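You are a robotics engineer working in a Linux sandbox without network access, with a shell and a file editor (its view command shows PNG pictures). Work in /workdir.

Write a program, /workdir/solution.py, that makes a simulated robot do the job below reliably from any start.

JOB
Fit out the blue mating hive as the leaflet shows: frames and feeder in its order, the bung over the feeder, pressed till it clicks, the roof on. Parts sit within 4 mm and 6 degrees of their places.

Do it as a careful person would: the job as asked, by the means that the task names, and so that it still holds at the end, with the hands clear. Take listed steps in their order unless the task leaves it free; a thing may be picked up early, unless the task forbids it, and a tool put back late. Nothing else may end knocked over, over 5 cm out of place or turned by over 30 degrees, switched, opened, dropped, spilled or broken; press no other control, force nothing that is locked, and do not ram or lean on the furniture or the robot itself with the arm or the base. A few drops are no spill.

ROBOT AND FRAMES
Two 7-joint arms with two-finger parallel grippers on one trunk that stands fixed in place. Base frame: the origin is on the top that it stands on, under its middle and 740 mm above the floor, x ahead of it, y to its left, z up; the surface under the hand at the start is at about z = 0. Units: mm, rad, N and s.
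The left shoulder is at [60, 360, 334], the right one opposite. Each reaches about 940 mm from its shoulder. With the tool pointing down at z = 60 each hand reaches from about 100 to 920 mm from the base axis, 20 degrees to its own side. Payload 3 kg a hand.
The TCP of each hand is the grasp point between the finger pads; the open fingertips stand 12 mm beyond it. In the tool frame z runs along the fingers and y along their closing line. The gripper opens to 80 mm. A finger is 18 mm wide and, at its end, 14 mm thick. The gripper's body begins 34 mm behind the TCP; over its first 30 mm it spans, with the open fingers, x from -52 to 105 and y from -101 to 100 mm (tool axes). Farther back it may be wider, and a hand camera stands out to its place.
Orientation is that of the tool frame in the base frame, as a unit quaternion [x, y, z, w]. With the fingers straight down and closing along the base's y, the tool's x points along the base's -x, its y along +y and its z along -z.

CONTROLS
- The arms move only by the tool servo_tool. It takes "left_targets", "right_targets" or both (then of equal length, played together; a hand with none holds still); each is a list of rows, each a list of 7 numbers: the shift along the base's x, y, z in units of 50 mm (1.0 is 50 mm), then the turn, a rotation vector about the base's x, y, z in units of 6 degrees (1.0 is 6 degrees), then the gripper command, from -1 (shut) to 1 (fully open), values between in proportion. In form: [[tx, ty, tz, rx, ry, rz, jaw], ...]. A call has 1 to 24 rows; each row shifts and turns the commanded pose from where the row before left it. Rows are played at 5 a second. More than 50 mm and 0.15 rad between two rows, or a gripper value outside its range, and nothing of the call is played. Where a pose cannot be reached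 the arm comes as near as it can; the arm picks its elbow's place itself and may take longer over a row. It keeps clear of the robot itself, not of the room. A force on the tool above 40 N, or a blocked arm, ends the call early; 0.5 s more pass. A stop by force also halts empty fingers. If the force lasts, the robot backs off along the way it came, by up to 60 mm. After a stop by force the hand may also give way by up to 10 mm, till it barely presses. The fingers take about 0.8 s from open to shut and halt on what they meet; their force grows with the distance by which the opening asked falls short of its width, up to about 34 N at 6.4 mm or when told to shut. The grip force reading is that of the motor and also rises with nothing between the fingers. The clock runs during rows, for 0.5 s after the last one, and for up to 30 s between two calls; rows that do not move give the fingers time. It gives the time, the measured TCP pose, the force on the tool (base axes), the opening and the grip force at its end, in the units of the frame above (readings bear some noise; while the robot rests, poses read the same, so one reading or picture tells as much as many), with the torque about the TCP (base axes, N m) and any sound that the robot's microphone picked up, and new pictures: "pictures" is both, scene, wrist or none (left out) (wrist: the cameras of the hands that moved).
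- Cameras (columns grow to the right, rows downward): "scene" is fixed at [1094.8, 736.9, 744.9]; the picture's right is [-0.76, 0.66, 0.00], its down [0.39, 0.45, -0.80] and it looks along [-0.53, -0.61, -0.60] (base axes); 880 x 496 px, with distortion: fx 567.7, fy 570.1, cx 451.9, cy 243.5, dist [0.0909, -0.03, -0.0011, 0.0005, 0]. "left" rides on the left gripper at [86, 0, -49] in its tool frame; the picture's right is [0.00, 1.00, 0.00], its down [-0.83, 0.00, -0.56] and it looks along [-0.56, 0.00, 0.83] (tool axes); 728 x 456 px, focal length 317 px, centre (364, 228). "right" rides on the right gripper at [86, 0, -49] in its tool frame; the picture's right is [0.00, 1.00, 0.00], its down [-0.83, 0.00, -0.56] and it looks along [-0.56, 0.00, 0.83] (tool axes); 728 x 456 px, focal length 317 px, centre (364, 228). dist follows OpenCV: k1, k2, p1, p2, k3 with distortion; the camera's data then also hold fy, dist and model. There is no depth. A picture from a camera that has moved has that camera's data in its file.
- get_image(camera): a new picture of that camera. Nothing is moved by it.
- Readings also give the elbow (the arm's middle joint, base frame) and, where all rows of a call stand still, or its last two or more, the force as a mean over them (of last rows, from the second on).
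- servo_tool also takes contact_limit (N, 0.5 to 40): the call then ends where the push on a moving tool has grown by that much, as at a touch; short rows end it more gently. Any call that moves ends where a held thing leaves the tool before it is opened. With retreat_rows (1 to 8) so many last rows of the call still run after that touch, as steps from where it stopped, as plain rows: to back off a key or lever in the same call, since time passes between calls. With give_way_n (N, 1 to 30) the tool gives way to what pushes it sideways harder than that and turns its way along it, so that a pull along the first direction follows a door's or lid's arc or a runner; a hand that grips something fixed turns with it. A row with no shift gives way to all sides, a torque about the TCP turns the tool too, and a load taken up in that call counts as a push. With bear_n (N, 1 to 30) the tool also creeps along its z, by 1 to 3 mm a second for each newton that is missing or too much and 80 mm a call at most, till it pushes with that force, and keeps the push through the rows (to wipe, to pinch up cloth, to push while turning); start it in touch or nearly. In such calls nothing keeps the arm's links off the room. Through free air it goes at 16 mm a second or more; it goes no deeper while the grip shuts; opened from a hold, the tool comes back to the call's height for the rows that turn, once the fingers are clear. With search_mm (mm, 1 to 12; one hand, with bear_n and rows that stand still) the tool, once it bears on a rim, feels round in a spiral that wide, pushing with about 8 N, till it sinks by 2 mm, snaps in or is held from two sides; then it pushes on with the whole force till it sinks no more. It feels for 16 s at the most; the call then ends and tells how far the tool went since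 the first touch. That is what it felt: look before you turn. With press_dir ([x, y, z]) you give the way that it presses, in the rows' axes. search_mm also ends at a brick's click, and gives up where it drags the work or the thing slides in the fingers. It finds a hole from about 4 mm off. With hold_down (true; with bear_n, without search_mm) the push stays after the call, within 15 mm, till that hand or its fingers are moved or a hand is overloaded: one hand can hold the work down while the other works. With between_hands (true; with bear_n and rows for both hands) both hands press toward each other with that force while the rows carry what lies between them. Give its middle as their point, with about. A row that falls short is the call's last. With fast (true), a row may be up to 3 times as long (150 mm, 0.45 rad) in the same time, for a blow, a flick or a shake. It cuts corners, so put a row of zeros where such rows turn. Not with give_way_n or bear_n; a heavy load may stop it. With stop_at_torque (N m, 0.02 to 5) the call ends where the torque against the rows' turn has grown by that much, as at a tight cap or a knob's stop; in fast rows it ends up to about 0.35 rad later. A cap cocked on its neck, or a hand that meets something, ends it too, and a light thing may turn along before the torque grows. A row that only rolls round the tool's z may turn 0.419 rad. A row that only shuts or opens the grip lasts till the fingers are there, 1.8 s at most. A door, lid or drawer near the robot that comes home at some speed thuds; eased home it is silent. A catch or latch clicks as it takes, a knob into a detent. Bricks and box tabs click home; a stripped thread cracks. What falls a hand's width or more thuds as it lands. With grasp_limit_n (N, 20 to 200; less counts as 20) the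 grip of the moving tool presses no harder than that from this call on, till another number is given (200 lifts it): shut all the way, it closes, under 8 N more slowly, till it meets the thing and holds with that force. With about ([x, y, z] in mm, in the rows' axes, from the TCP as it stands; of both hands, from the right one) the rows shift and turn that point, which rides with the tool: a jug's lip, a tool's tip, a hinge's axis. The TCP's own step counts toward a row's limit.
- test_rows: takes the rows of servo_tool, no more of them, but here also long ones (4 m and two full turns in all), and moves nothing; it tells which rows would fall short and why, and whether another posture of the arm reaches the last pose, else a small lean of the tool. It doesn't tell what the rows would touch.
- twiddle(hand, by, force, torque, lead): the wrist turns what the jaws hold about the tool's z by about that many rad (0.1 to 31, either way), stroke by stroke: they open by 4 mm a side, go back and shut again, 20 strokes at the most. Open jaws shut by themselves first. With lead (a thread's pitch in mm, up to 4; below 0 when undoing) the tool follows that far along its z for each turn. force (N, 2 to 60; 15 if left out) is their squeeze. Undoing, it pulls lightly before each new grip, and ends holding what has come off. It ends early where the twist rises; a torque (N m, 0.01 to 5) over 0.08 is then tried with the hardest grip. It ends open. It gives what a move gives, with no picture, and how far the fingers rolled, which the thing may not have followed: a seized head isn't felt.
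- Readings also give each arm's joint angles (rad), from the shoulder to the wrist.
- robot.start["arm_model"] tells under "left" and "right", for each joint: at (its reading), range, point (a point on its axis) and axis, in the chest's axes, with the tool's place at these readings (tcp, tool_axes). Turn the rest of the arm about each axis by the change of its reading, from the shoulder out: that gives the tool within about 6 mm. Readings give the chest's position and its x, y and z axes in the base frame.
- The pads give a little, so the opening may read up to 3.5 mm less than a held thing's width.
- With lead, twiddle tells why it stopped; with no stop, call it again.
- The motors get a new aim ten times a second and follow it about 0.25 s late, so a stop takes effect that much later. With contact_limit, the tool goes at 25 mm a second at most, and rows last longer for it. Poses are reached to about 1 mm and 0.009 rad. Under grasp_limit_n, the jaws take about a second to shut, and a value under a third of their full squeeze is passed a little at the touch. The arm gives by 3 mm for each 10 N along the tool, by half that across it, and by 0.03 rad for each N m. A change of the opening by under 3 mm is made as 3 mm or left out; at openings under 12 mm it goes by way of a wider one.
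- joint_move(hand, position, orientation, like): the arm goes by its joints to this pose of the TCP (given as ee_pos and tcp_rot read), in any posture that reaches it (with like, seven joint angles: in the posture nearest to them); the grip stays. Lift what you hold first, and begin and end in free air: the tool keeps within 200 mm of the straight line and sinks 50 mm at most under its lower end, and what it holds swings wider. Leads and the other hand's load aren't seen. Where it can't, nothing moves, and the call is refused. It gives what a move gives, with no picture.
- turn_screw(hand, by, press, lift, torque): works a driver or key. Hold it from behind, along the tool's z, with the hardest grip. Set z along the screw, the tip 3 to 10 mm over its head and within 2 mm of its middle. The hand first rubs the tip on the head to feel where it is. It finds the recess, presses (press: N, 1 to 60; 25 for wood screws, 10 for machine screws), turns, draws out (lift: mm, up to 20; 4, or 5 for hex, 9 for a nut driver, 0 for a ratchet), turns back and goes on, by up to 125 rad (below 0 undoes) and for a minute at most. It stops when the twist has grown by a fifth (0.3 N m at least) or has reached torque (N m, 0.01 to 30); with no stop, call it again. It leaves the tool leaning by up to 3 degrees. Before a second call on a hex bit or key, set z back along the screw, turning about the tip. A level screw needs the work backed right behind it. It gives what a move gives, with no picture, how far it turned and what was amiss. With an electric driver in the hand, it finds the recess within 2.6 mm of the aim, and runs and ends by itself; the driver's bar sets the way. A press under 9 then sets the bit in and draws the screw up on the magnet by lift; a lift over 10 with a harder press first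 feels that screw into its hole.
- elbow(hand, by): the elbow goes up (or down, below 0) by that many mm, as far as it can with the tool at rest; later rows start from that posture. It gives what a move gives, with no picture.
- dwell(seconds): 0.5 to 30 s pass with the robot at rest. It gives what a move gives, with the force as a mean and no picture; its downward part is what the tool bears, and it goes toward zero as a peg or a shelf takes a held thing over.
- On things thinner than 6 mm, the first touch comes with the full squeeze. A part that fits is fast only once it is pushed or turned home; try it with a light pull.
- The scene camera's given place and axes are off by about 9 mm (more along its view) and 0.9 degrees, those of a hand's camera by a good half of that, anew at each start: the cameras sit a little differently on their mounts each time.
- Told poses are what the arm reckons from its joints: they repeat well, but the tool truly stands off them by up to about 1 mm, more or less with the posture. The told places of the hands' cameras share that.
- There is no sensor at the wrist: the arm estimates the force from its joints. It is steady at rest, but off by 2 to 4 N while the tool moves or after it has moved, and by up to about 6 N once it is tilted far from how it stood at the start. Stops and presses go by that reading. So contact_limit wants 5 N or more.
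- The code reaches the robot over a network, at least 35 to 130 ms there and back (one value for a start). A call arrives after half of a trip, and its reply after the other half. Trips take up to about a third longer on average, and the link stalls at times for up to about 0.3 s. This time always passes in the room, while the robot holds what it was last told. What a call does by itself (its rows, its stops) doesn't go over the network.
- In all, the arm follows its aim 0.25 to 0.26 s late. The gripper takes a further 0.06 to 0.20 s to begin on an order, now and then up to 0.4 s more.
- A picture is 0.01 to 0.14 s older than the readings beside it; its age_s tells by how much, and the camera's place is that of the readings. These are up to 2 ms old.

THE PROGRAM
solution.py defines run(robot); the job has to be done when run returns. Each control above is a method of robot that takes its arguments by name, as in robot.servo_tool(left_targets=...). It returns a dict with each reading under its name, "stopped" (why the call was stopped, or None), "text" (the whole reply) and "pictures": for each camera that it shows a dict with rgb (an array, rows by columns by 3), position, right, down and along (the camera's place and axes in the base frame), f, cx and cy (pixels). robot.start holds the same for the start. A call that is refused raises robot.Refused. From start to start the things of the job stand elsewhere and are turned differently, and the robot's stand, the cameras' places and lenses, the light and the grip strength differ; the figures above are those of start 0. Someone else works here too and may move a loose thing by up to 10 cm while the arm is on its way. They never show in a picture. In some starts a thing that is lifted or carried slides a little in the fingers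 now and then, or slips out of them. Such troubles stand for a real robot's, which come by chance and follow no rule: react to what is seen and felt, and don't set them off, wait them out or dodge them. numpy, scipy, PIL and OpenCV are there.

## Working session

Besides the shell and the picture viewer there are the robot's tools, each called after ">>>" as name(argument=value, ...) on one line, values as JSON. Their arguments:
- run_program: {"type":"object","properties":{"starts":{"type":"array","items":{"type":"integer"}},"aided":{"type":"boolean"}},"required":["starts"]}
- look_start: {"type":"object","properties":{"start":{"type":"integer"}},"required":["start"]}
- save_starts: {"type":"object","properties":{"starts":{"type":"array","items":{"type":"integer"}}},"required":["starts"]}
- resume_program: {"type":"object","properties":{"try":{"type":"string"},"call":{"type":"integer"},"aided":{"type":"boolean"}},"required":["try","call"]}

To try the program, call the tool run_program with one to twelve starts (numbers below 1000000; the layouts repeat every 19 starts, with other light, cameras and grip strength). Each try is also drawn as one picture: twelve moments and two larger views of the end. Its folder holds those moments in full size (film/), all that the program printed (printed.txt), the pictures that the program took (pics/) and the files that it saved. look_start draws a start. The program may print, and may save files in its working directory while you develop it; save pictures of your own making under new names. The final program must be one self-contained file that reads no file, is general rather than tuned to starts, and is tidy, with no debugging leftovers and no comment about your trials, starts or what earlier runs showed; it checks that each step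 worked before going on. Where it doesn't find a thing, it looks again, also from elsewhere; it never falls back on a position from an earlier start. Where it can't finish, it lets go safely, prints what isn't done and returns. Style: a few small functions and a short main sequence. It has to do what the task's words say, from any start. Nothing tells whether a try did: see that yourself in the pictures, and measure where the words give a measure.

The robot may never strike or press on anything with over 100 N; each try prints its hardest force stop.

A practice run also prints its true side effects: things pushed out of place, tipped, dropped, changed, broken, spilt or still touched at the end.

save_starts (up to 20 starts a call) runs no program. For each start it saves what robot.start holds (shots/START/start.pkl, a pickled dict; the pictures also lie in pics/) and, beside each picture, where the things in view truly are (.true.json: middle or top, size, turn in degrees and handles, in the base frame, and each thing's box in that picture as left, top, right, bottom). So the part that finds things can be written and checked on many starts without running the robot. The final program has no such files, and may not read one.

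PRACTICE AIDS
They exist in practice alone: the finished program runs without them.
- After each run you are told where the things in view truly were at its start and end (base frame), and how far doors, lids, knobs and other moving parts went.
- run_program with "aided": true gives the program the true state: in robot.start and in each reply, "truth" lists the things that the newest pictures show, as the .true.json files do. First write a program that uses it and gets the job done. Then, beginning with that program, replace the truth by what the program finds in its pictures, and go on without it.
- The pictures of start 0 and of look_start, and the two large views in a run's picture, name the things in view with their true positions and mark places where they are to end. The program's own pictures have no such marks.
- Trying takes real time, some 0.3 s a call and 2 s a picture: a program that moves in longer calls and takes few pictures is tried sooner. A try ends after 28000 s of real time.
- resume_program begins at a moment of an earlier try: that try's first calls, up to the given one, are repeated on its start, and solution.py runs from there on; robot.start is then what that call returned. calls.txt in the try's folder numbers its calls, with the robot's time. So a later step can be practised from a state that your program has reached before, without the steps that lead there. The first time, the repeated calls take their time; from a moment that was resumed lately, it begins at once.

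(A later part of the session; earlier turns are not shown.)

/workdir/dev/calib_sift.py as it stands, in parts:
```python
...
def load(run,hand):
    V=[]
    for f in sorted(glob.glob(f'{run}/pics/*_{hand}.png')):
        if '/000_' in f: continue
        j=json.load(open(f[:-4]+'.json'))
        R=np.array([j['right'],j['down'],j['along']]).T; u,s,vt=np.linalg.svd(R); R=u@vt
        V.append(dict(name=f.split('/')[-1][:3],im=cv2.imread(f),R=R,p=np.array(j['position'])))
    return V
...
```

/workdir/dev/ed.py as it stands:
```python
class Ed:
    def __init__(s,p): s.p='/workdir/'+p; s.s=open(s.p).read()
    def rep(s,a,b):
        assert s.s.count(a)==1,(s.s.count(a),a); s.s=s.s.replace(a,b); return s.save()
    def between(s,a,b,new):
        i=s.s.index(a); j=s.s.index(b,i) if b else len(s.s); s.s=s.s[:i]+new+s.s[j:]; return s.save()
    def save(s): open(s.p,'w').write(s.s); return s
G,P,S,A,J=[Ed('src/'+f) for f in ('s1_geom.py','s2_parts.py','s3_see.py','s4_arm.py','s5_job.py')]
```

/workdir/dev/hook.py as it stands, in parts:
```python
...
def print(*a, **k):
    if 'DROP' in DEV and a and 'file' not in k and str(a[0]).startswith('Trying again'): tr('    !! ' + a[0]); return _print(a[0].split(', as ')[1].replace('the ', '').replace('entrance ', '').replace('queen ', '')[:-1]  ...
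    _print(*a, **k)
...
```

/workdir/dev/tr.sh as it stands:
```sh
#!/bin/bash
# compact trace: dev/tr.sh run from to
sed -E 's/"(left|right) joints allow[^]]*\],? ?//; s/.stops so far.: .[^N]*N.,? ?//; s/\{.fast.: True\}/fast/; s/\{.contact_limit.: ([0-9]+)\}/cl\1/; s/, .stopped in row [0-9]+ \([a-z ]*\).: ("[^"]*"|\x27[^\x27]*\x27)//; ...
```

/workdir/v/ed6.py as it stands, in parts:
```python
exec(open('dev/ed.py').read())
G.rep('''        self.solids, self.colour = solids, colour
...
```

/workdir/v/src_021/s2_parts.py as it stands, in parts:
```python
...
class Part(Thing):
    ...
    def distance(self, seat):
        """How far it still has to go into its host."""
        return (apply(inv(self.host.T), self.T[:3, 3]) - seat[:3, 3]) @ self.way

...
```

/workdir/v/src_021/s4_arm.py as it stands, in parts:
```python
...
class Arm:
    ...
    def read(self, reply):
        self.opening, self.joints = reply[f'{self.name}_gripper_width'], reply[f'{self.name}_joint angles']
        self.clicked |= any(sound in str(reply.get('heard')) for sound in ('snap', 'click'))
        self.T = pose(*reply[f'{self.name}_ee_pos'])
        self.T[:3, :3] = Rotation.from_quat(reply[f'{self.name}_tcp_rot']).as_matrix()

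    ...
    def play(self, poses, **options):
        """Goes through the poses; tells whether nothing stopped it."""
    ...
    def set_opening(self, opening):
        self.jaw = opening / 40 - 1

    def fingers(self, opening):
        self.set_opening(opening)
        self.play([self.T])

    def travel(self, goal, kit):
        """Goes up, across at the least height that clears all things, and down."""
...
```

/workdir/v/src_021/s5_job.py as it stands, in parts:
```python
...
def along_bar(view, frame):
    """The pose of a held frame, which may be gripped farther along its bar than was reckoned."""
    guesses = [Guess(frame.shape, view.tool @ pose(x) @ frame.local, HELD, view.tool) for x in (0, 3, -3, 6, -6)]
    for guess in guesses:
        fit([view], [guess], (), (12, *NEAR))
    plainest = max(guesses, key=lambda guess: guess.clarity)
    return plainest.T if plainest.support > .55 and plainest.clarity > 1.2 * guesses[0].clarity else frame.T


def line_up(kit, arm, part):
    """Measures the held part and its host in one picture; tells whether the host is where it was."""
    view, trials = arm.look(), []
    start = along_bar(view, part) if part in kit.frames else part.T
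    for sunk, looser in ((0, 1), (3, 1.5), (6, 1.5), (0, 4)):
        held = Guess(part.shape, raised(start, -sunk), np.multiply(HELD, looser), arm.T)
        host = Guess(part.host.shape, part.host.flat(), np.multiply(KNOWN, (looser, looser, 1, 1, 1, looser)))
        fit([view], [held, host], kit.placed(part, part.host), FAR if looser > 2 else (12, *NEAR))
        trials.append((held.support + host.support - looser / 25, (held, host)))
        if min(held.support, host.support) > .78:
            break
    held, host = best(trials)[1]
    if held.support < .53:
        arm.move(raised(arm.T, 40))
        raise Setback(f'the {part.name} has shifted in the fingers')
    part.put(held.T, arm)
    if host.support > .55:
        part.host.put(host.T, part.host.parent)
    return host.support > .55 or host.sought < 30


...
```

```bash
cd /workdir; W=230 dev/tr.sh 021_start97 132 149; echo; W=230 dev/tr.sh 021_start113 234 244; grep -h "force stops\|hardest" runs/0[01]*/printed.txt | head
```

```text
#132 t304 take l4 [393.9 127.8 139.1 -177.7 0.9 0.2] F [0.4 1.8 -1.9] w 17.4 
#133 t308 insert>insert>travel l14 [406.5 -109.8 275.8 -179.2 0.2 -0.3] F [-1.3 1.7 -0.9] w 17.5 
#134 insert>insert>line_up PIC left
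 along_bar brown 48/62 [408 -109.8 275.9 90.8 -0.3 -0.1] moved [0 -1.6 0.4 0 0 0]
 along_bar brown 51/62 [408.4 -109.8 275.9 90.8 -0.3 -0.1] moved [0 1 0.4 0 0 0]
 along_bar brown 45/60 [404.5 -109.8 275.9 90.8 -0.3 -0.1] moved [0 -1 0.4 -0.1 0 0]
 along_bar brown 45/66 [412.8 -109.7 275.9 90.8 -0.3 -0.1] moved [0 -0.3 0.4 -0.1 0 0]
 along_bar brown 31/56 [400.8 -109.9 275.8 90.8 -0.3 -0.2] moved [0 -0.3 0.3 -0.1 0 0]
 line_up brown 45/66 [412.8 -109.7 276.1 90.8 -0.3 -0.1] moved [0 0 0.2 0.1 0 0]
 line_up blue 609/621 [406 -92 -0.1 90.8 0 0] moved [0 0.1 -0.1 0 0 0]
 rel [-17.7 -6.6 276.1 0 -0.3 -0.1]
 line_up brown 41/67 [412.8 -109.7 275.4 90.8 -0.3 -0.8] moved [0 0 2.4 -0.7 0 0]
 line_up blue 608/621 [406 -92 -0.2 90.8 0 0] moved [-0.1 0.1 -0.2 0 0 0.1]
 rel [-17.7 -6.5 275.5 0 -0.3 -0.8]
 line_up brown 11/73 [412.3 -109.7 270.1 90.8 -0.3 -0.2] moved [0 0.5 0.2 -0.1 0 0]
 line_up blue 610/624 [406 -91.7 0 90.8 0 0] moved [0.2 0.1 0 0 0 0]
 rel [-18 -6.1 270.2 0 -0.3 -0.2]
 line_up brown 46/66 [412.8 -109.7 276.5 90.9 -0.3 0.7] moved [0 -0.1 0.6 0.8 0 0.1]
 line_up blue 611/623 [406 -91.9 0 90.8 0 0] moved [0 0.1 0 0 0 0]
 rel [-17.8 -6.6 276.5 0.1 -0.3 0.7]
#135 t312 insert>insert>move l7 [399.5 -110.6 173.4 -179.3 0.1 0.3] F [-0.6 1.1 -0.6] w 17.5 
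#136 insert>insert>line_up PIC left
 along_bar brown 52/64 [404.7 -110.5 174 90.7 0.3 0.2] moved [0 1.1 0.3 0.1 0 0]
 along_bar brown 56/68 [410 -110.5 173.9 90.7 0.3 0.2] moved [0 -1.2 0.3 0.1 0 0]
 along_bar brown 60/62 [401.5 -110.6 174 90.7 0.3 0.2] moved [0 1.3 0.3 0.1 0 0]
 along_bar brown 56/68 [410.4 -110.4 174 90.7 0.3 0.2] moved [0 1.4 0.3 0.1 0 0]
 along_bar brown 56/62 [401.1 -110.6 174 90.7 0.3 0.2] moved [0 -1.3 0.3 0.1 0 0]
 line_up brown 52/64 [404.6 -110.5 174 90.7 0.3 0.2] moved [0 1.2 0.3 0.2 0 0]
 line_up blue 306/333 [406.1 -92.3 0.2 90.7 0 -0.1] moved [-0.3 -0.1 0.2 -0.1 0 -0.1]
 rel [-18.2 1.4 173.8 0.1 0.4 0.3]
 line_up brown 51/64 [404.5 -110.5 173.3 90.7 0.3 -0.4] moved [0 1.3 2.6 -0.5 0 0]
 line_up blue 306/333 [406 -92.3 0.1 90.7 0 -0.1] moved [-0.3 -0.1 0.1 -0.1 0 -0.1]
 rel [-18.2 1.5 173.2 0.1 0.3 -0.3]
 line_up brown 39/71 [407.3 -110.6 168.8 90.7 0.4 0.4] moved [-0.1 -1.5 1.2 0.3 0 0]
 line_up blue 298/325 [405.9 -91.3 0.1 90.6 0 -0.1] moved [0.7 0.1 0.1 -0.1 0 -0.2]
 rel [-19.2 -1.4 168.7 0.1 0.4 0.5]
 line_up brown 52/64 [404.5 -110.5 174.4 90.8 0.3 0.7] moved [0 1.3 0.7 0.6 0 0.1]
 line_up blue 300/327 [406 -92.2 0.2 90.7 0 -0.1] moved [-0.3 0 0.2 -0.1 0 -0.1]
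 rel [-18.2 1.4 174.1 0.1 0.3 0.8]
#137 t314 insert>insert>enter_straight>move l2 [401.5 -110.4 170.8 -179.3 0.2 -0.5] F [-1.1 1.8 0.2] w 17.4 
#138 t317 insert>insert>enter_straight>feel l12 cl8 [402.5 -110.6 160 -179.4 0.3 -0.1] F [2.4 1.8 1] w 17.4 {'stopped': "r10 TOUCH"}
#139 t318 insert>insert>move l2 [399.7 -110.5 173.1 -179.3 0.6 0.3] F [0.4 0.7 -1.4] w 17.4 
#140 insert>insert>line_up PIC left
 along_bar brown 52/64 [404.3 -110.4 173.6 90.7 0.3 0.4] moved [0 0.5 -0.2 0.6 0 0]
 along_bar brown 54/66 [408 -110.4 173.6 90.7 0.3 0.4] moved [0 -0.3 -0.2 0.6 0 0]
 along_bar brown 58/62 [401.7 -110.5 173.6 90.7 0.3 0.4] moved [0 0.1 -0.1 0.6 0 0]
 along_bar brown 60/68 [409.9 -110.4 173.6 90.7 0.3 0.5] moved [0 0.9 -0.2 0.7 0 0]
 along_bar brown 52/60 [398.3 -110.5 173.6 90.7 0.3 0.3] moved [0 0.5 -0.1 0.5 0 0]
 line_up brown 51/64 [404.3 -110.4 173.5 90.7 0.3 0.4] moved [0 0.5 -0.2 0.7 0 0]
 line_up blue 312/351 [405.7 -92.3 0.2 90.7 0 -0.1] moved [0 0.4 0.2 -0.1 0 0]
 rel [-18.1 1.6 173.3 0 0.4 0.5]
 line_up brown 51/64 [404.2 -110.4 172.7 90.7 0.3 -0.2] moved [0 0.6 2 0 0 0]
 line_up blue 311/350 [405.7 -92.2 0.1 90.7 0 -0.1] moved [0.1 0.4 0.1 -0.1 0 0]
 rel [-18.1 1.6 172.7 0 0.4 -0.1]
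 line_up brown 39/67 [403.3 -110.5 169.1 90.7 0.4 -0.4] moved [-0.1 1.5 1.4 -0.1 0 0]
 line_up blue 311/351 [405.8 -91.4 0.1 90.6 0 -0.1] moved [0.8 0.3 0.1 -0.1 0 0]
 rel [-18.9 2.5 169 0.1 0.4 -0.3]
 line_up brown 58/62 [401.7 -110.4 174 90.7 0.3 1.1] moved [0 3.1 0.3 1.3 -0.1 0]
 line_up blue 313/354 [405.7 -92.2 0.2 90.7 0 0] moved [0 0.5 0.2 0 0 0.1]
 rel [-18.1 4 173.8 0 0.3 1.1]
#141 t320 insert>insert>enter_straight>move l2 [402.5 -109.9 170.7 -179.4 1.5 -0.2] F [-1 0.5 -0.1] w 17.4 
#142 t323 insert>insert>enter_straight>feel l12 cl8 [403.8 -110.2 150.8 -179.3 1.7 0.4] F [2.4 -1.6 2.2] w 17.4 
#143 t324 insert>insert>enter_straight>feel l2 cl9 [403.5 -110.2 150.1 -179.3 2.1 0.1] F [5.2 -2.4 3.6] w 17.4 
#144 t325 let_go>release>fingers l1 [403.2 -110.2 149.8 -179.3 1.9 0.2] F [0.5 1.1 0.2] w 19.4 {'stopped': 'r1 the force on the tool passed its limit at 40 N (the readings are from after the stop)'}
#145 t326 let_go>move l4 [403.2 -110.1 220 -179.3 1.9 0.2] F [-0.5 1 -1.7] w 23.4 
#146 seated PIC left
 seated brown 116/124 [405.4 -110.4 150.3 90.7 -0.1 -0.6] moved [-0.1 0.3 0.1 -0.5 0 0]
 seated blue 489/553 [406.2 -92.3 0 90.7 0 0] moved [0 -0.6 -0.2 0 0 0]
 rel [-18.1 0.9 150.3 0 0 -0.5]
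 seated brown 97/124 [405.8 -110.3 154.5 90.5 -0.1 0.8] moved [0 -0.1 -0.7 0.8 0 -0.2]
 seated blue 489/551 [406.1 -92.3 0 90.7 0 0] moved [0 -0.5 -0.2 0 0 0]
 rel [-18 0.4 154.4 -0.2 0 0.8]
 seated brown 82/124 [405.6 -109.9 158.8 90.9 0.1 -0.6] moved [0.3 0.1 -1.4 -0.5 0.1 0.2]
 seated blue 485/548 [406.1 -92.3 0.1 90.7 0 0] moved [-0.1 -0.5 -0.1 0 0 0]
 rel [-17.5 0.6 158.7 0.2 0.1 -0.5]
=== 5 yellow frame from call 146
#147 t332 take>send>travel l10 fast [396.9 166.1 174.9 -178.1 -0.5 -0.1] F [-0.9 1.1 0.3] w 23.4 
#148 take>confirm PIC left
 put confirm yellow frame [393.9 168 118.3 91.9 -0.1 0.9] mark 0.92
#149 t333 take><genexpr>>reach_down>move l2 [393.6 168.6 152.1 -178.1 -0.5 0] F [-0.4 0.8 0.7] w 23.4 

#234 t522 let_go>move l4 [391.2 293.5 244.4 -0.6 15.1 -0.1] F [0.8 0.2 -3.1] w 35.6 
#235 seated PIC left
 seated wood 309/319 [388.9 275.5 150.6 89.5 0.2 0.4] moved [1.2 0.4 0.4 0.3 0.2 -0.3]
 seated blue 305/311 [388.9 275.1 0.3 89.9 0 0] moved [0.9 0.3 0.1 0 0 0]
 rel [0.3 0.1 150.3 -0.3 0.2 0.4]
 seated wood 286/319 [388.9 275.7 151.3 89.6 0.1 0.3] moved [1.4 0.4 -3.9 0.3 0.1 -0.3]
 seated blue 258/265 [389 275.2 0.6 89.9 0 0] moved [0.9 0.2 0.4 0 0 0]
 rel [0.4 0.1 150.7 -0.3 0.1 0.3]
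 seated wood 227/319 [388.8 275.7 159.9 89.6 0.2 -0.1] moved [1.4 0.4 -0.3 -0.1 0.2 -0.2]
 seated blue 212/222 [389 275.3 0.3 89.9 0 0] moved [1 0.3 0.1 0 0 0.1]
 rel [0.4 0.1 159.6 -0.3 0.2 -0.1]
=== 9 queen cage from call 235
#236 t530 take>send>travel l19 fast [550.1 -35.6 140.3 -176.2 0.3 0.1] F [-0.4 2.2 -0.9] w 31.7 
#237 take>confirm PIC left
 put confirm queen cage [546.1 -36.5 11.6 92.1 -0.1 0] mark 0.79
#238 t532 take><genexpr>>reach_down>move l2 [545.5 -36.8 116.9 -177.7 0 -0.2] F [0.5 1.8 -0.8] w 31.7 
#239 t534 take><genexpr>>reach_down>feel l8 cl9 [547.4 -37 81.6 -178.2 -0.2 0] F [-0.9 1.4 0.8] w 31.7 
#240 t535 take>fingers l1 [547.3 -36.8 82.4 -178.1 -0.2 -0.1] F [-0.9 2.9 1.5] w 12.2 {'stopped': 'r1 the force on the tool passed its limit at 40 N (the readings are from after the stop)'}
#241 t536 take l3 [547.3 -36.6 105.9 -178.2 -0.2 0] F [-0.3 1.6 -1.4] w 12.2 
#242 t541 insert>insert>travel l16 [389 239.1 266.3 180 -0.2 0.3] F [-1 0.4 -1.2] w 12.2 
#243 insert>insert>line_up PIC left
 line_up orange 43/75 [388 238.7 195.6 90 0.3 0.3] moved [0 -0.2 0.2 0.2 0 0]
 line_up wood 95/96 [388.9 275.5 150.3 89.5 0 0] moved [0.3 0 0 0 0 -0.4]
 rel [-36.9 0.5 45.3 0.5 0.3 0.3]
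 line_up orange 42/97 [387.3 238.7 194 90 0.3 -0.1] moved [0 0.6 1.6 -0.2 0 0]
 line_up wood 95/96 [389 275.4 150.2 89.5 0 0] moved [0.2 -0.1 0 0 0 -0.4]
 rel [-36.7 1.5 43.8 0.5 0.3 -0.1]
 line_up orange 47/81 [389.9 238.6 190 90 0.4 -0.8] moved [0 -2.1 0.5 -0.8 0 0]
 line_up wood 83/84 [388.9 275.9 150.3 89.5 0 0] moved [0.7 0 0 0 0 -0.4]
 rel [-37.3 -1.3 39.6 0.5 0.4 -0.8]
 line_up orange 75/75 [389.6 238.6 197.9 89.9 0.3 0.7] moved [-0.1 -1.8 2.5 0.7 0 -0.1]
 line_up wood 95/96 [389 275.9 150.3 89.5 0 0] moved [0.7 -0.1 0 0 0 -0.4]
 rel [-37.3 -1 47.6 0.5 0.3 0.7]
#244 t543 insert>insert>move l3 [388.1 240 235.7 179.5 0.7 -0.2] F [-0.2 1.7 0.8] w 12.2 
stops so far: 3, the hardest at 85 N
```

```bash
cd /workdir; grep -h "stopped" runs/02[01]_start*/trace.txt | sed -E "s/^#[0-9]+ t[0-9]+ ([^ ]+) .*'stopped': .stopped in row [0-9]+ \([a-z]+ hand\): (.{30}).*/\1 \2/" | sort | uniq -c | sort -rn | cut -c1-200; grep -l "limit at [4-9][0-9] N" runs/*/trace.txt
```

```text
     54 insert>insert>enter_straight>feel the force on the tool changed 
      5 insert>insert>travel the held thing left the tool; 
      5 clear_front>shift>set_down>feel the force on the tool changed 
      3 make_ready>shift>set_down>feel the force on the tool changed 
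      1 take>fingers the force on the tool passed i
      1 take>feel the force on the tool changed 
      1 take the held thing left the tool; 
      1 let_go>release>fingers the force on the tool passed i
      1 insert>insert>enter_straight it sank and bears again, or is
      1 insert>insert>enter_corner_first the force on the tool changed 
      1 clear_front>shift>set_down>travel the held thing left the tool; 
runs/007_start6/trace.txt
runs/010_start38/trace.txt
runs/010_start42/trace.txt
runs/010_start43/trace.txt
runs/010_start44/trace.txt
runs/010_start45/trace.txt
runs/010_start46/trace.txt
runs/015_start50/trace.txt
runs/015_start52/trace.txt
runs/015_start53/trace.txt
runs/015_start58/trace.txt
runs/015_start60/trace.txt
runs/016_start63/trace.txt
runs/017_start67/trace.txt
runs/017_start73/trace.txt
runs/018_start67/trace.txt
runs/018_start78/trace.txt
runs/021_start113/trace.txt
runs/021_start97/trace.txt
```

```bash
cd /workdir; cat > v/t71.py <<'EOF'
import pickle,numpy as np
R=pickle.load(open('v/t70_0.pkl','rb'))+pickle.load(open('v/t70_1.pkl','rb'))
for n in (0,1):
 for ws in (0,.15,.3,.6,1):
  for bias in (1,1.04,1.08,1.15):
    bad=np.zeros(5,int)
    for run,i,m,row in R:
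        if m!=n: continue
        for c,d in enumerate((0,1,-1,2,-2)):
            idx=[4+d+s for s in (0,1,-1,2,-2)]; cl=row[idx,0]+ws*row[idx,1]; cl[0]*=bias
            j=idx[int(cl.argmax())]
            if row[j,1]<.55: j=idx[0]
            bad[c]+=abs(row[j,2])>1.8
    print(n,ws,bias,bad,end=' | ')
  print()
print(np.mean([r[3][4,:2] for r in R],0))
EOF
python3 v/t71.py; cat v/t67.py 2>/dev/null | head -40; ls v/*.py | tr '\n' ' '
```

```text
0 0 1 [6 8 6 7 4] | 0 0 1.04 [ 2  9  7 11  6] | 0 0 1.08 [ 2  9  8 12  7] | 0 0 1.15 [ 1 15 10 17 11] | 
0 0.15 1 [5 6 6 5 5] | 0 0.15 1.04 [2 9 6 7 6] | 0 0.15 1.08 [2 9 8 9 7] | 0 0.15 1.15 [ 0 14 13 16 15] | 
0 0.3 1 [5 6 6 5 6] | 0 0.3 1.04 [2 9 6 6 6] | 0 0.3 1.08 [ 2 10  8  9 10] | 0 0.3 1.15 [ 0 14 20 17 17] | 
0 0.6 1 [6 7 7 7 6] | 0 0.6 1.04 [2 8 9 9 8] | 0 0.6 1.08 [ 2 10 14  9 12] | 0 0.6 1.15 [ 0 15 28 16 22] | 
0 1 1 [8 8 9 7 9] | 0 1 1.04 [ 2  9 14  8 12] | 0 1 1.08 [ 2 11 16  8 14] | 0 1 1.15 [ 0 16 34 14 24] | 
1 0 1 [2 2 2 2 1] | 1 0 1.04 [1 2 2 2 1] | 1 0 1.08 [1 2 2 2 1] | 1 0 1.15 [1 2 3 3 1] | 
1 0.15 1 [2 2 2 2 1] | 1 0.15 1.04 [1 2 2 2 1] | 1 0.15 1.08 [1 2 2 2 1] | 1 0.15 1.15 [1 2 3 3 1] | 
1 0.3 1 [2 2 2 2 1] | 1 0.3 1.04 [1 2 2 2 1] | 1 0.3 1.08 [1 2 3 3 1] | 1 0.3 1.15 [1 3 4 4 2] | 
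1 0.6 1 [2 2 2 2 1] | 1 0.6 1.04 [1 2 3 2 1] | 1 0.6 1.08 [1 3 3 3 1] | 1 0.6 1.15 [1 3 5 5 2] | 
1 1 1 [3 3 3 2 2] | 1 1 1.04 [1 3 3 3 2] | 1 1 1.08 [1 3 4 5 2] | 1 1 1.15 [1 3 5 8 3] | 
[0.47608547 0.84852594]
exec(open('dev/dv.py').read())
ims=[]; sh=SH['brown']
for run,n,Ts in (('020_start86',100,[pose(421.6,438.9,116.3,90.9)]),('020_start88',117,[pose(441.4,583.7,117.4,89.8,-.7)]),('020_start86',108,[pose(384.9,183.6,174.8,88.3)]),('020_start88',125,[pose(394.6,177.9,173.8,89.5)])):
    v=runviews(run)[n]; ims.append(draw(v,[(sh,T) for T in Ts],crop=False,sc=2,r=1.2)[:,420:1040])
cv2.imwrite('v/a.png',cv2.resize(stack(ims,True),None,fx=.72,fy=.72,interpolation=cv2.INTER_AREA))
v/e1.py v/e2.py v/e3.py v/e4.py v/e5.py v/ed1.py v/ed2.py v/ed3.py v/ed4.py v/ed5.py v/ed6.py v/m1.py v/plot.py v/t.py v/t1.py v/t10.py v/t11.py v/t12.py v/t13.py v/t2.py v/t20.py v/t21.py v/t22.py v/t23.py v/t24.py v/t25.py v/t26.py v/t27.py v/t28.py v/t29.py v/t3.py v/t30.py v/t31.py v/t32.py v/t4.py v/t40.py v/t41.py v/t42.py v/t5.py v/t50.py v/t51.py v/t52.py v/t53.py v/t54.py v/t55.py v/t56.py v/t57.py v/t58.py v/t6.py v/t60.py v/t61.py v/t62.py v/t63.py v/t64.py v/t65.py v/t66.py v/t67.py v/t68.py v/t68a.py v/t69.py v/t7.py v/t70.py v/t71.py v/t8.py v/t9.py v/tab.py 
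```

```bash
cd /workdir; python3 - <<'EOF'
exec(open('dev/ed.py').read())
J.rep("plainest.clarity > 1.2 * guesses[0].clarity","plainest.clarity > 1.06 * guesses[0].clarity")
J.rep("start = along_bar(view, part) if part in kit.frames else part.T","start = along_bar(view, part) if part in kit.frames and part.distance(part.seat) < 50 else part.T")
A.rep('''        self.set_opening(opening)
        self.play([self.T])
''','''        self.set_opening(opening)
        if not self.play([self.T]):    # a stop by force halts them
            self.play([self.T])
''')
EOF
cat > v/t72.py <<'EOF'
# per-step summary of troubles in runs: retries, touches, low supports
import sys,re,glob
for run in sorted(glob.glob(f'runs/{sys.argv[1]}_start*'),key=lambda s:int(s.split('start')[1])):
    txt=open(run+'/trace.txt').read(); out=[]
    for m in re.split(r'(?m)^=== ',txt)[1:]:
        i=m.split()[0]; n=lambda p:len(re.findall(p,m))
        extra=[f'{k}{v}' for k,v in (('L',n(r'line_up PIC')-2),('C',n(r'confirm PIC')-1),('T',n(r'put track_down')),('R',n(r'reach_down>feel')-n(r'take>fingers'))) if v>0]
        if extra: out.append(i+':'+''.join(extra))
    finds=re.findall(r'put find (.*?) \[.*mark (\S+)',txt.split('=== ')[0]); low=[f'{a}{b}' for a,b in finds if float(b)<.76]
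    print(run[5:],' '.join(out),'| survey pics',txt.split('=== ')[0].count(' PIC '),low)
EOF
python3 v/t72.py 021
```

```text
021_start89 0:C2 6:L1 7:L1 9:L2C1 | survey pics 10 ['bung0.74']
021_start90 0:C2 | survey pics 10 []
021_start92 0:C2 3:L1 8:C1T1 | survey pics 11 ['queen cage0.75']
021_start93 0:C2 | survey pics 14 []
021_start95 0:C1 | survey pics 10 []
021_start96 0:C2 | survey pics 8 []
021_start97 0:C2 4:L1 | survey pics 9 []
021_start98 0:C2 9:L1 11:C1T1 | survey pics 12 []
021_start100 0:C3 | survey pics 11 ['hive body0.75']
021_start105 0:C2 | survey pics 10 []
021_start110 0:C4 2:L1 7:L1 | survey pics 13 []
021_start113 0:C4T1 | survey pics 11 ['hive body0.75']
```

```bash
cd /workdir; ls; ls v/*.png | tr '\n' ' '; ls shots | tr '\n' ' '; ls runs/021_start98 runs/021_start98/film; python3 -c "
import json;d=json.load(open('shots/3/pics/000_scene.true.json'));print(type(d)); print(json.dumps(d)[:1500])"
```

```text
dev
pics
runs
shots
solution.py
src
start0
v
v/a.png v/b.png v/c.png v/d.png v/m0.png v/m1.png v/m2.png v/m3.png v/mock.png v/s.png 0 1 10 11 12 13 14 15 16 17 18 2 3 4 5 6 7 8 9 runs/021_start98:
calls.txt
film
film.png
log.pkl
pics
printed.txt
solution.py
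state_0_31.pkl
state_10_226.pkl
state_11_243.pkl
state_1_77.pkl
state_2_96.pkl
state_3_111.pkl
state_4_126.pkl
state_5_141.pkl
state_6_157.pkl
state_7_172.pkl
state_8_188.pkl
state_9_203.pkl
trace.txt

runs/021_start98/film:
00_0s.png
01_32s.png
02_69s.png
03_105s.png
04_133s.png
05_173s.png
06_208s.png
07_260s.png
08_331s.png
09_410s.png
10_512s.png
11_608s.png
<class 'dict'>
{"time_s": 0.0, "things": [{"name": "hive body", "centre": [401.0, 215.0, 79.0], "size": [268.0, 174.0, 157.0], "yaw": 90.0, "tilt": 0, "foot_top_z": [0.0, 157.0], "box": [362, 136, 490, 266]}, {"name": "floor slide", "centre": [598.0, 139.0, 21.0], "size": [151.0, 176.0, 22.0], "yaw": -175.0, "tilt": 0, "foot_top_z": [10.0, 32.0], "box": [411, 257, 495, 330]}, {"name": "entrance block", "centre": [602.0, 287.0, 20.0], "size": [78.0, 49.0, 20.0], "yaw": 90.0, "tilt": 0, "foot_top_z": [10.0, 30.0], "box": [489, 238, 517, 262]}, {"name": "yellow wax frame", "centre": [404.0, 503.0, 69.0], "size": [18.0, 134.0, 94.0], "yaw": 108.0, "tilt": 0, "foot_top_z": [22.0, 116.0], "box": [491, 127, 541, 173]}, {"name": "brown comb frame", "centre": [429.0, 427.0, 69.0], "size": [18.0, 134.0, 94.0], "yaw": 108.0, "tilt": 0, "foot_top_z": [22.0, 116.0], "box": [477, 145, 527, 192]}, {"name": "brown comb frame", "centre": [379.0, 579.0, 69.0], "size": [18.0, 134.0, 94.0], "yaw": 108.0, "tilt": 0, "foot_top_z": [22.0, 116.0], "box": [506, 109, 555, 154]}, {"name": "yellow wax frame", "centre": [367.0, 617.0, 69.0], "size": [18.0, 134.0, 94.0], "yaw": 108.0, "tilt": 0, "foot_top_z": [22.0, 116.0], "box": [513, 100, 561, 145]}, {"name": "yellow wax frame", "centre": [417.0, 465.0, 69.0], "size": [18.0, 134.0, 94.0], "yaw": 108.0, "tilt": 0, "foot_top_z": [22.0, 116.0], "box": [484, 136, 535, 179]}, {"name": "frame feeder",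 "centre": [392.0, 541.0, 69.0], "size": [24.0, 134.0, 94.0], "yaw": 108.
```

```bash
cd /workdir; cat > v/t73.py <<'EOF'
import json,glob,cv2,numpy as np
tiles={}
for run in sorted(glob.glob('runs/02[01]_start*')):
    n=int(run.split('start')[1]); l=n%19
    d=json.load(open(f'shots/{l}/pics/000_scene.true.json')); b=[t['box'] for t in d['things'] if 'leaflet' in t['name']]
    im=cv2.imread(sorted(glob.glob(run+'/film/*.png'))[-1])
    if b: x,y=(b[0][0]+b[0][2])//2,(b[0][1]+b[0][3])//2
    else: x,y=None,None
    tiles[l]=(run,im.shape,b)
for l in sorted(tiles): print(l,tiles[l])
EOF
python3 v/t73.py; grep -l -i leaflet v/*.py dev/*.py
```

```text
0 ('runs/021_start95', (400, 640, 3), [])
1 ('runs/021_start96', (400, 640, 3), [])
2 ('runs/021_start97', (400, 640, 3), [])
3 ('runs/021_start98', (400, 640, 3), [])
4 ('runs/020_start80', (400, 640, 3), [])
5 ('runs/021_start100', (400, 640, 3), [])
6 ('runs/020_start82', (400, 640, 3), [[380, 81, 534, 199]])
7 ('runs/020_start83', (400, 640, 3), [])
8 ('runs/020_start84', (400, 640, 3), [])
9 ('runs/020_start85', (400, 640, 3), [])
10 ('runs/021_start105', (400, 640, 3), [])
11 ('runs/020_start87', (400, 640, 3), [])
12 ('runs/020_start88', (400, 640, 3), [[163, 139, 383, 345]])
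13 ('runs/021_start89', (400, 640, 3), [])
14 ('runs/021_start90', (400, 640, 3), [[389, 49, 541, 203]])
15 ('runs/021_start110', (400, 640, 3), [])
16 ('runs/021_start92', (400, 640, 3), [])
17 ('runs/021_start93', (400, 640, 3), [])
18 ('runs/021_start113', (400, 640, 3), [])
v/ed3.py
v/t12.py
v/t73.py
dev/mock.py
```

```bash
cd /workdir; cat v/t12.py | head -30; cat > v/t73.py <<'EOF'
import json,glob,cv2,numpy as np
tiles={}
for run in sorted(glob.glob('runs/02[01]_start*')):
    n=int(run.split('start')[1]); tiles[n%19]=cv2.resize(cv2.imread(sorted(glob.glob(run+'/film/*.png'))[-1])[20:380],(320,180),interpolation=cv2.INTER_AREA)
t=[tiles[l] for l in range(19)]+[tiles[0]*0]
cv2.imwrite('v/a.png',np.vstack([np.hstack(t[i:i+4]) for i in range(0,20,4)]))
EOF
python3 v/t73.py
```

```text
exec(open('dev/dv.py').read())
O=overviews(); ims=[]
for i in (0,1):
    st,vs=O[i]
    for v in vs: ims.append(ortho(v,np.eye(4),EY,-EX,(0,0,0),(-330,720),(-720,-150),.7,grid=100))
cv2.imwrite('v/a.png',flow(ims))
for st in range(19):
  for c in ('scene','left','right'):
    for t in json.load(open(f'shots/{st}/pics/000_{c}.true.json'))['things']:
        if 'leaflet' in t['name'] or (st==1 and 'hive board' in t['name'] and c=='scene'): print(st,t)
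```

View /workdir/v/a.png

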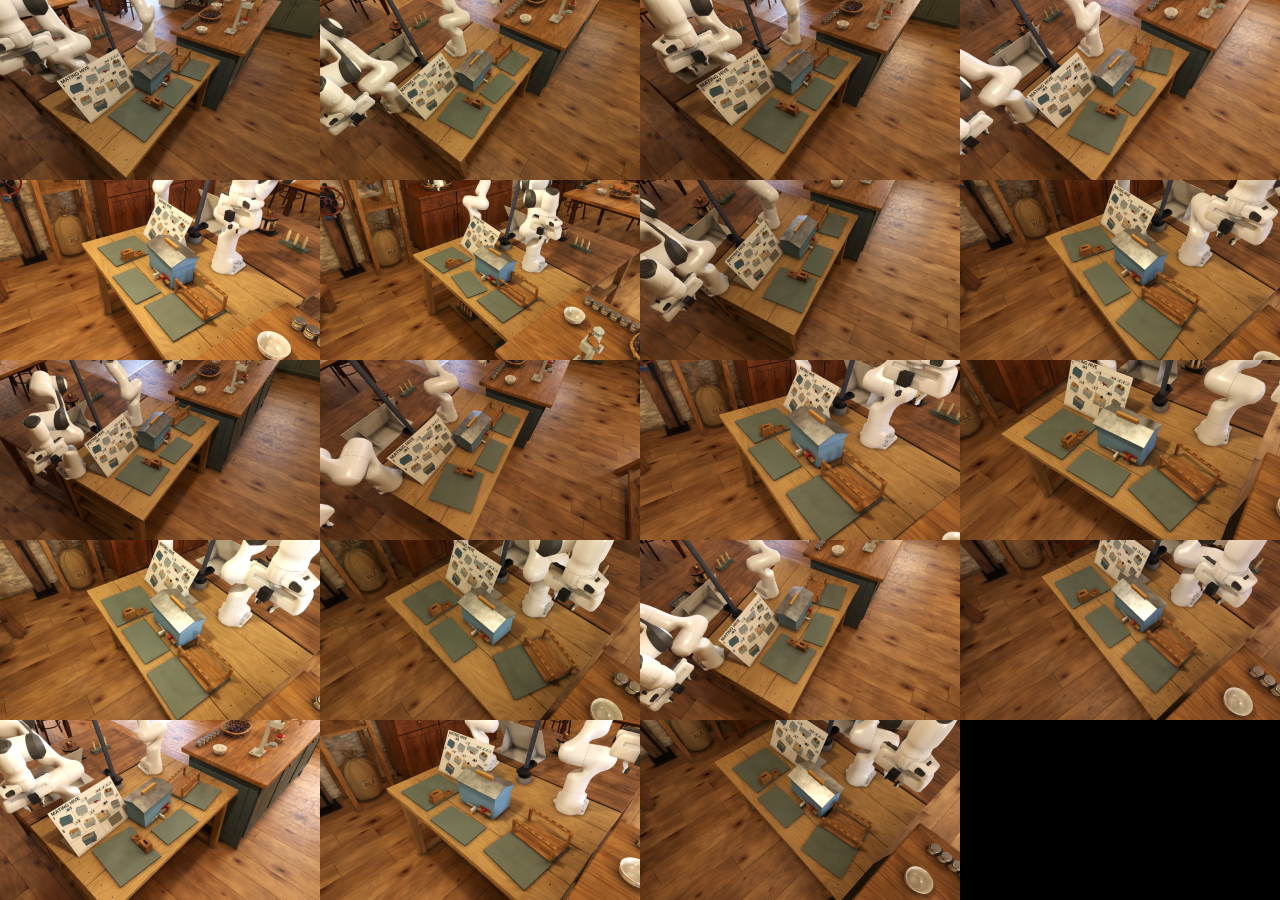

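```bash
cd /workdir; ls runs | head -8; ls runs/001*/pics | head -30; ls pics | head; ls runs/021_start98/pics | head -8
```

```text
002_start5
003_start0
004_start0
005_start10
005_start13
005_start15
005_start2
005_start5
000_left.json
000_left.png
000_right.json
000_right.png
000_scene.json
000_scene.png
002_right.json
002_right.pngls: cannot access 'runs/001*/pics': No such file or directory
```

```bash
cd /workdir; cat > v/t74.py <<'EOF'
import glob,cv2,numpy as np,json
# the picture with the largest cream area
best=[]
for f in glob.glob('runs/00[2-5]*/pics/*.png')+glob.glob('shots/*/pics/*.png')+glob.glob('runs/021_start9[2-8]/pics/0[0-3]*.png'):
    im=cv2.imread(f).astype(int); b,g,r=im[...,0],im[...,1],im[...,2]
    m=((r>130)&(b>.62*r)&(b<.88*r)&(g>.82*r)).astype(np.uint8)
    e=cv2.Canny(cv2.imread(f,0),60,140)>0
    best.append(((cv2.blur(m.astype(np.float32),(21,21))>.4)[e].sum(),f))
best.sort(reverse=True); print(best[:6])
cv2.imwrite('v/a.png',np.vstack([np.hstack([cv2.resize(cv2.imread(f),(640,400)) for _,f in best[i:i+2]]) for i in (0,2)]))
EOF
python3 v/t74.py
```

```text
[(np.int64(10498), 'runs/021_start92/pics/000_scene.png'), (np.int64(10033), 'shots/16/pics/000_scene.png'), (np.int64(8524), 'shots/17/pics/000_scene.png'), (np.int64(8368), 'shots/3/pics/000_scene.png'), (np.int64(8320), 'shots/2/pics/000_scene.png'), (np.int64(7566), 'shots/10/pics/000_scene.png')]
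```

View /workdir/v/a.png

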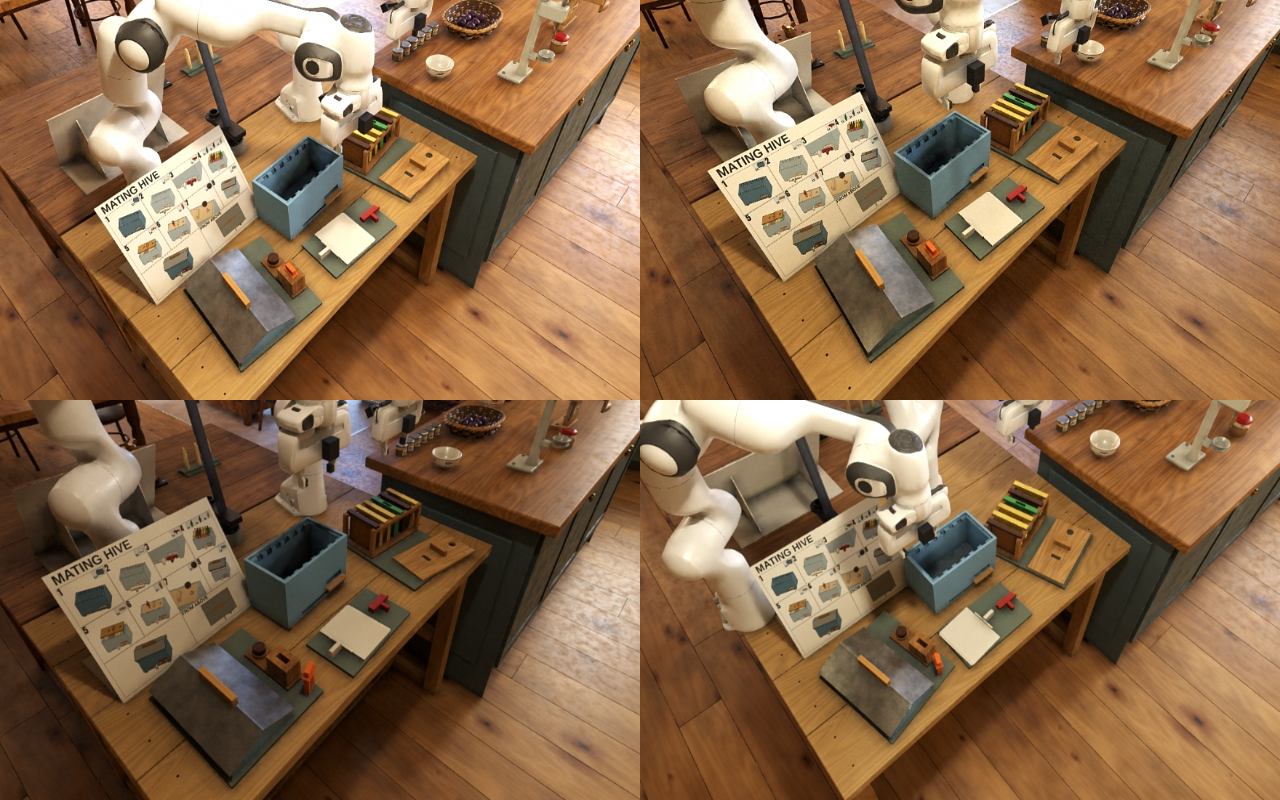

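```bash
cd /workdir; cat > v/t75.py <<'EOF'
import glob,cv2,numpy as np
cv2.setNumThreads(2)
im=cv2.imread('shots/16/pics/000_scene.png'); src=np.float32([(68,170),(224,96),(270,190),(142,280)])*np.float32([1.375,1.24])
W,H=600,420; ref=cv2.warpPerspective(im,cv2.getPerspectiveTransform(src,np.float32([(0,0),(W,0),(W,H),(0,H)])),(W,H),flags=cv2.INTER_CUBIC)
sift=cv2.SIFT_create(contrastThreshold=.02); kr,dr=sift.detectAndCompute(ref,None); bf=cv2.BFMatcher()
def find(f):
    im=cv2.imread(f); b,g,r=im.astype(int).transpose(2,0,1)
    big=cv2.resize(im,None,fx=2,fy=2,interpolation=cv2.INTER_CUBIC); k,d=sift.detectAndCompute(big,None)
    m=[a for a,b in bf.knnMatch(dr,d,k=2) if a.distance<.85*b.distance]
    if len(m)<8: return 0,None
    M,ok=cv2.findHomography(np.float32([kr[a.queryIdx].pt for a in m]),np.float32([k[a.trainIdx].pt for a in m]),cv2.RANSAC,4,maxIters=20000)
    if M is None or ok.sum()<12: return 0,None
    w=cv2.warpPerspective(big,M,(W,H),flags=cv2.INTER_CUBIC|cv2.WARP_INVERSE_MAP)
    a,b=[cv2.GaussianBlur(cv2.cvtColor(x[40:190,440:600],cv2.COLOR_BGR2GRAY),(0,0),3).ravel().astype(float) for x in (w,ref)]
    c=np.corrcoef(a,b)[0,1] if a.std()>1 else 0
    q=cv2.perspectiveTransform(np.float32([[(450,40),(600,40),(600,190),(450,190)]]),M)[0]
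    return (cv2.contourArea(q)**.5 if c>.6 else c),w
tiles=[]
for l in range(19):
    fs=[f'shots/{l}/pics/000_scene.png']+[f for r in glob.glob('runs/*_start*') if int(r.split('start')[1])%19==l for f in glob.glob(r+'/pics/000_scene.png')]
    res=sorted((find(f) for f in fs),key=lambda p:-p[0]); s,w=res[0]; print(l,len(fs),round(s,1),end='; ')
    t=cv2.resize(w[30:190,430:600],(255,240),interpolation=cv2.INTER_CUBIC) if w is not None else np.zeros((240,255,3),np.uint8)
    t=np.uint8(np.clip(t*(235/max(1,np.percentile(t,90))),0,255)); cv2.putText(t,str(l),(3,232),0,.7,(0,0,255),2); tiles.append(t)
tiles.append(tiles[0]*0)
cv2.imwrite('v/a.png',np.vstack([np.hstack(tiles[i:i+5]) for i in range(0,20,5)]))
EOF
time python3 v/t75.py
```

```text
0 2 80.2; 1 2 70.9; 2 3 98.5; 3 3 0.6; 4 2 0.4; 5 4 67.0; 6 2 77.2; 7 2 84.2; 8 2 75.9; 9 2 97.8; 10 4 93.7; 11 2 84.4; 12 3 85.7; 13 2 85.7; 14 2 78.3; 15 4 87.7; 16 3 97.2; 17 3 103.5; 18 3 87.3; 
real	1m7.386s
user	1m32.330s
sys	0m11.007s
```

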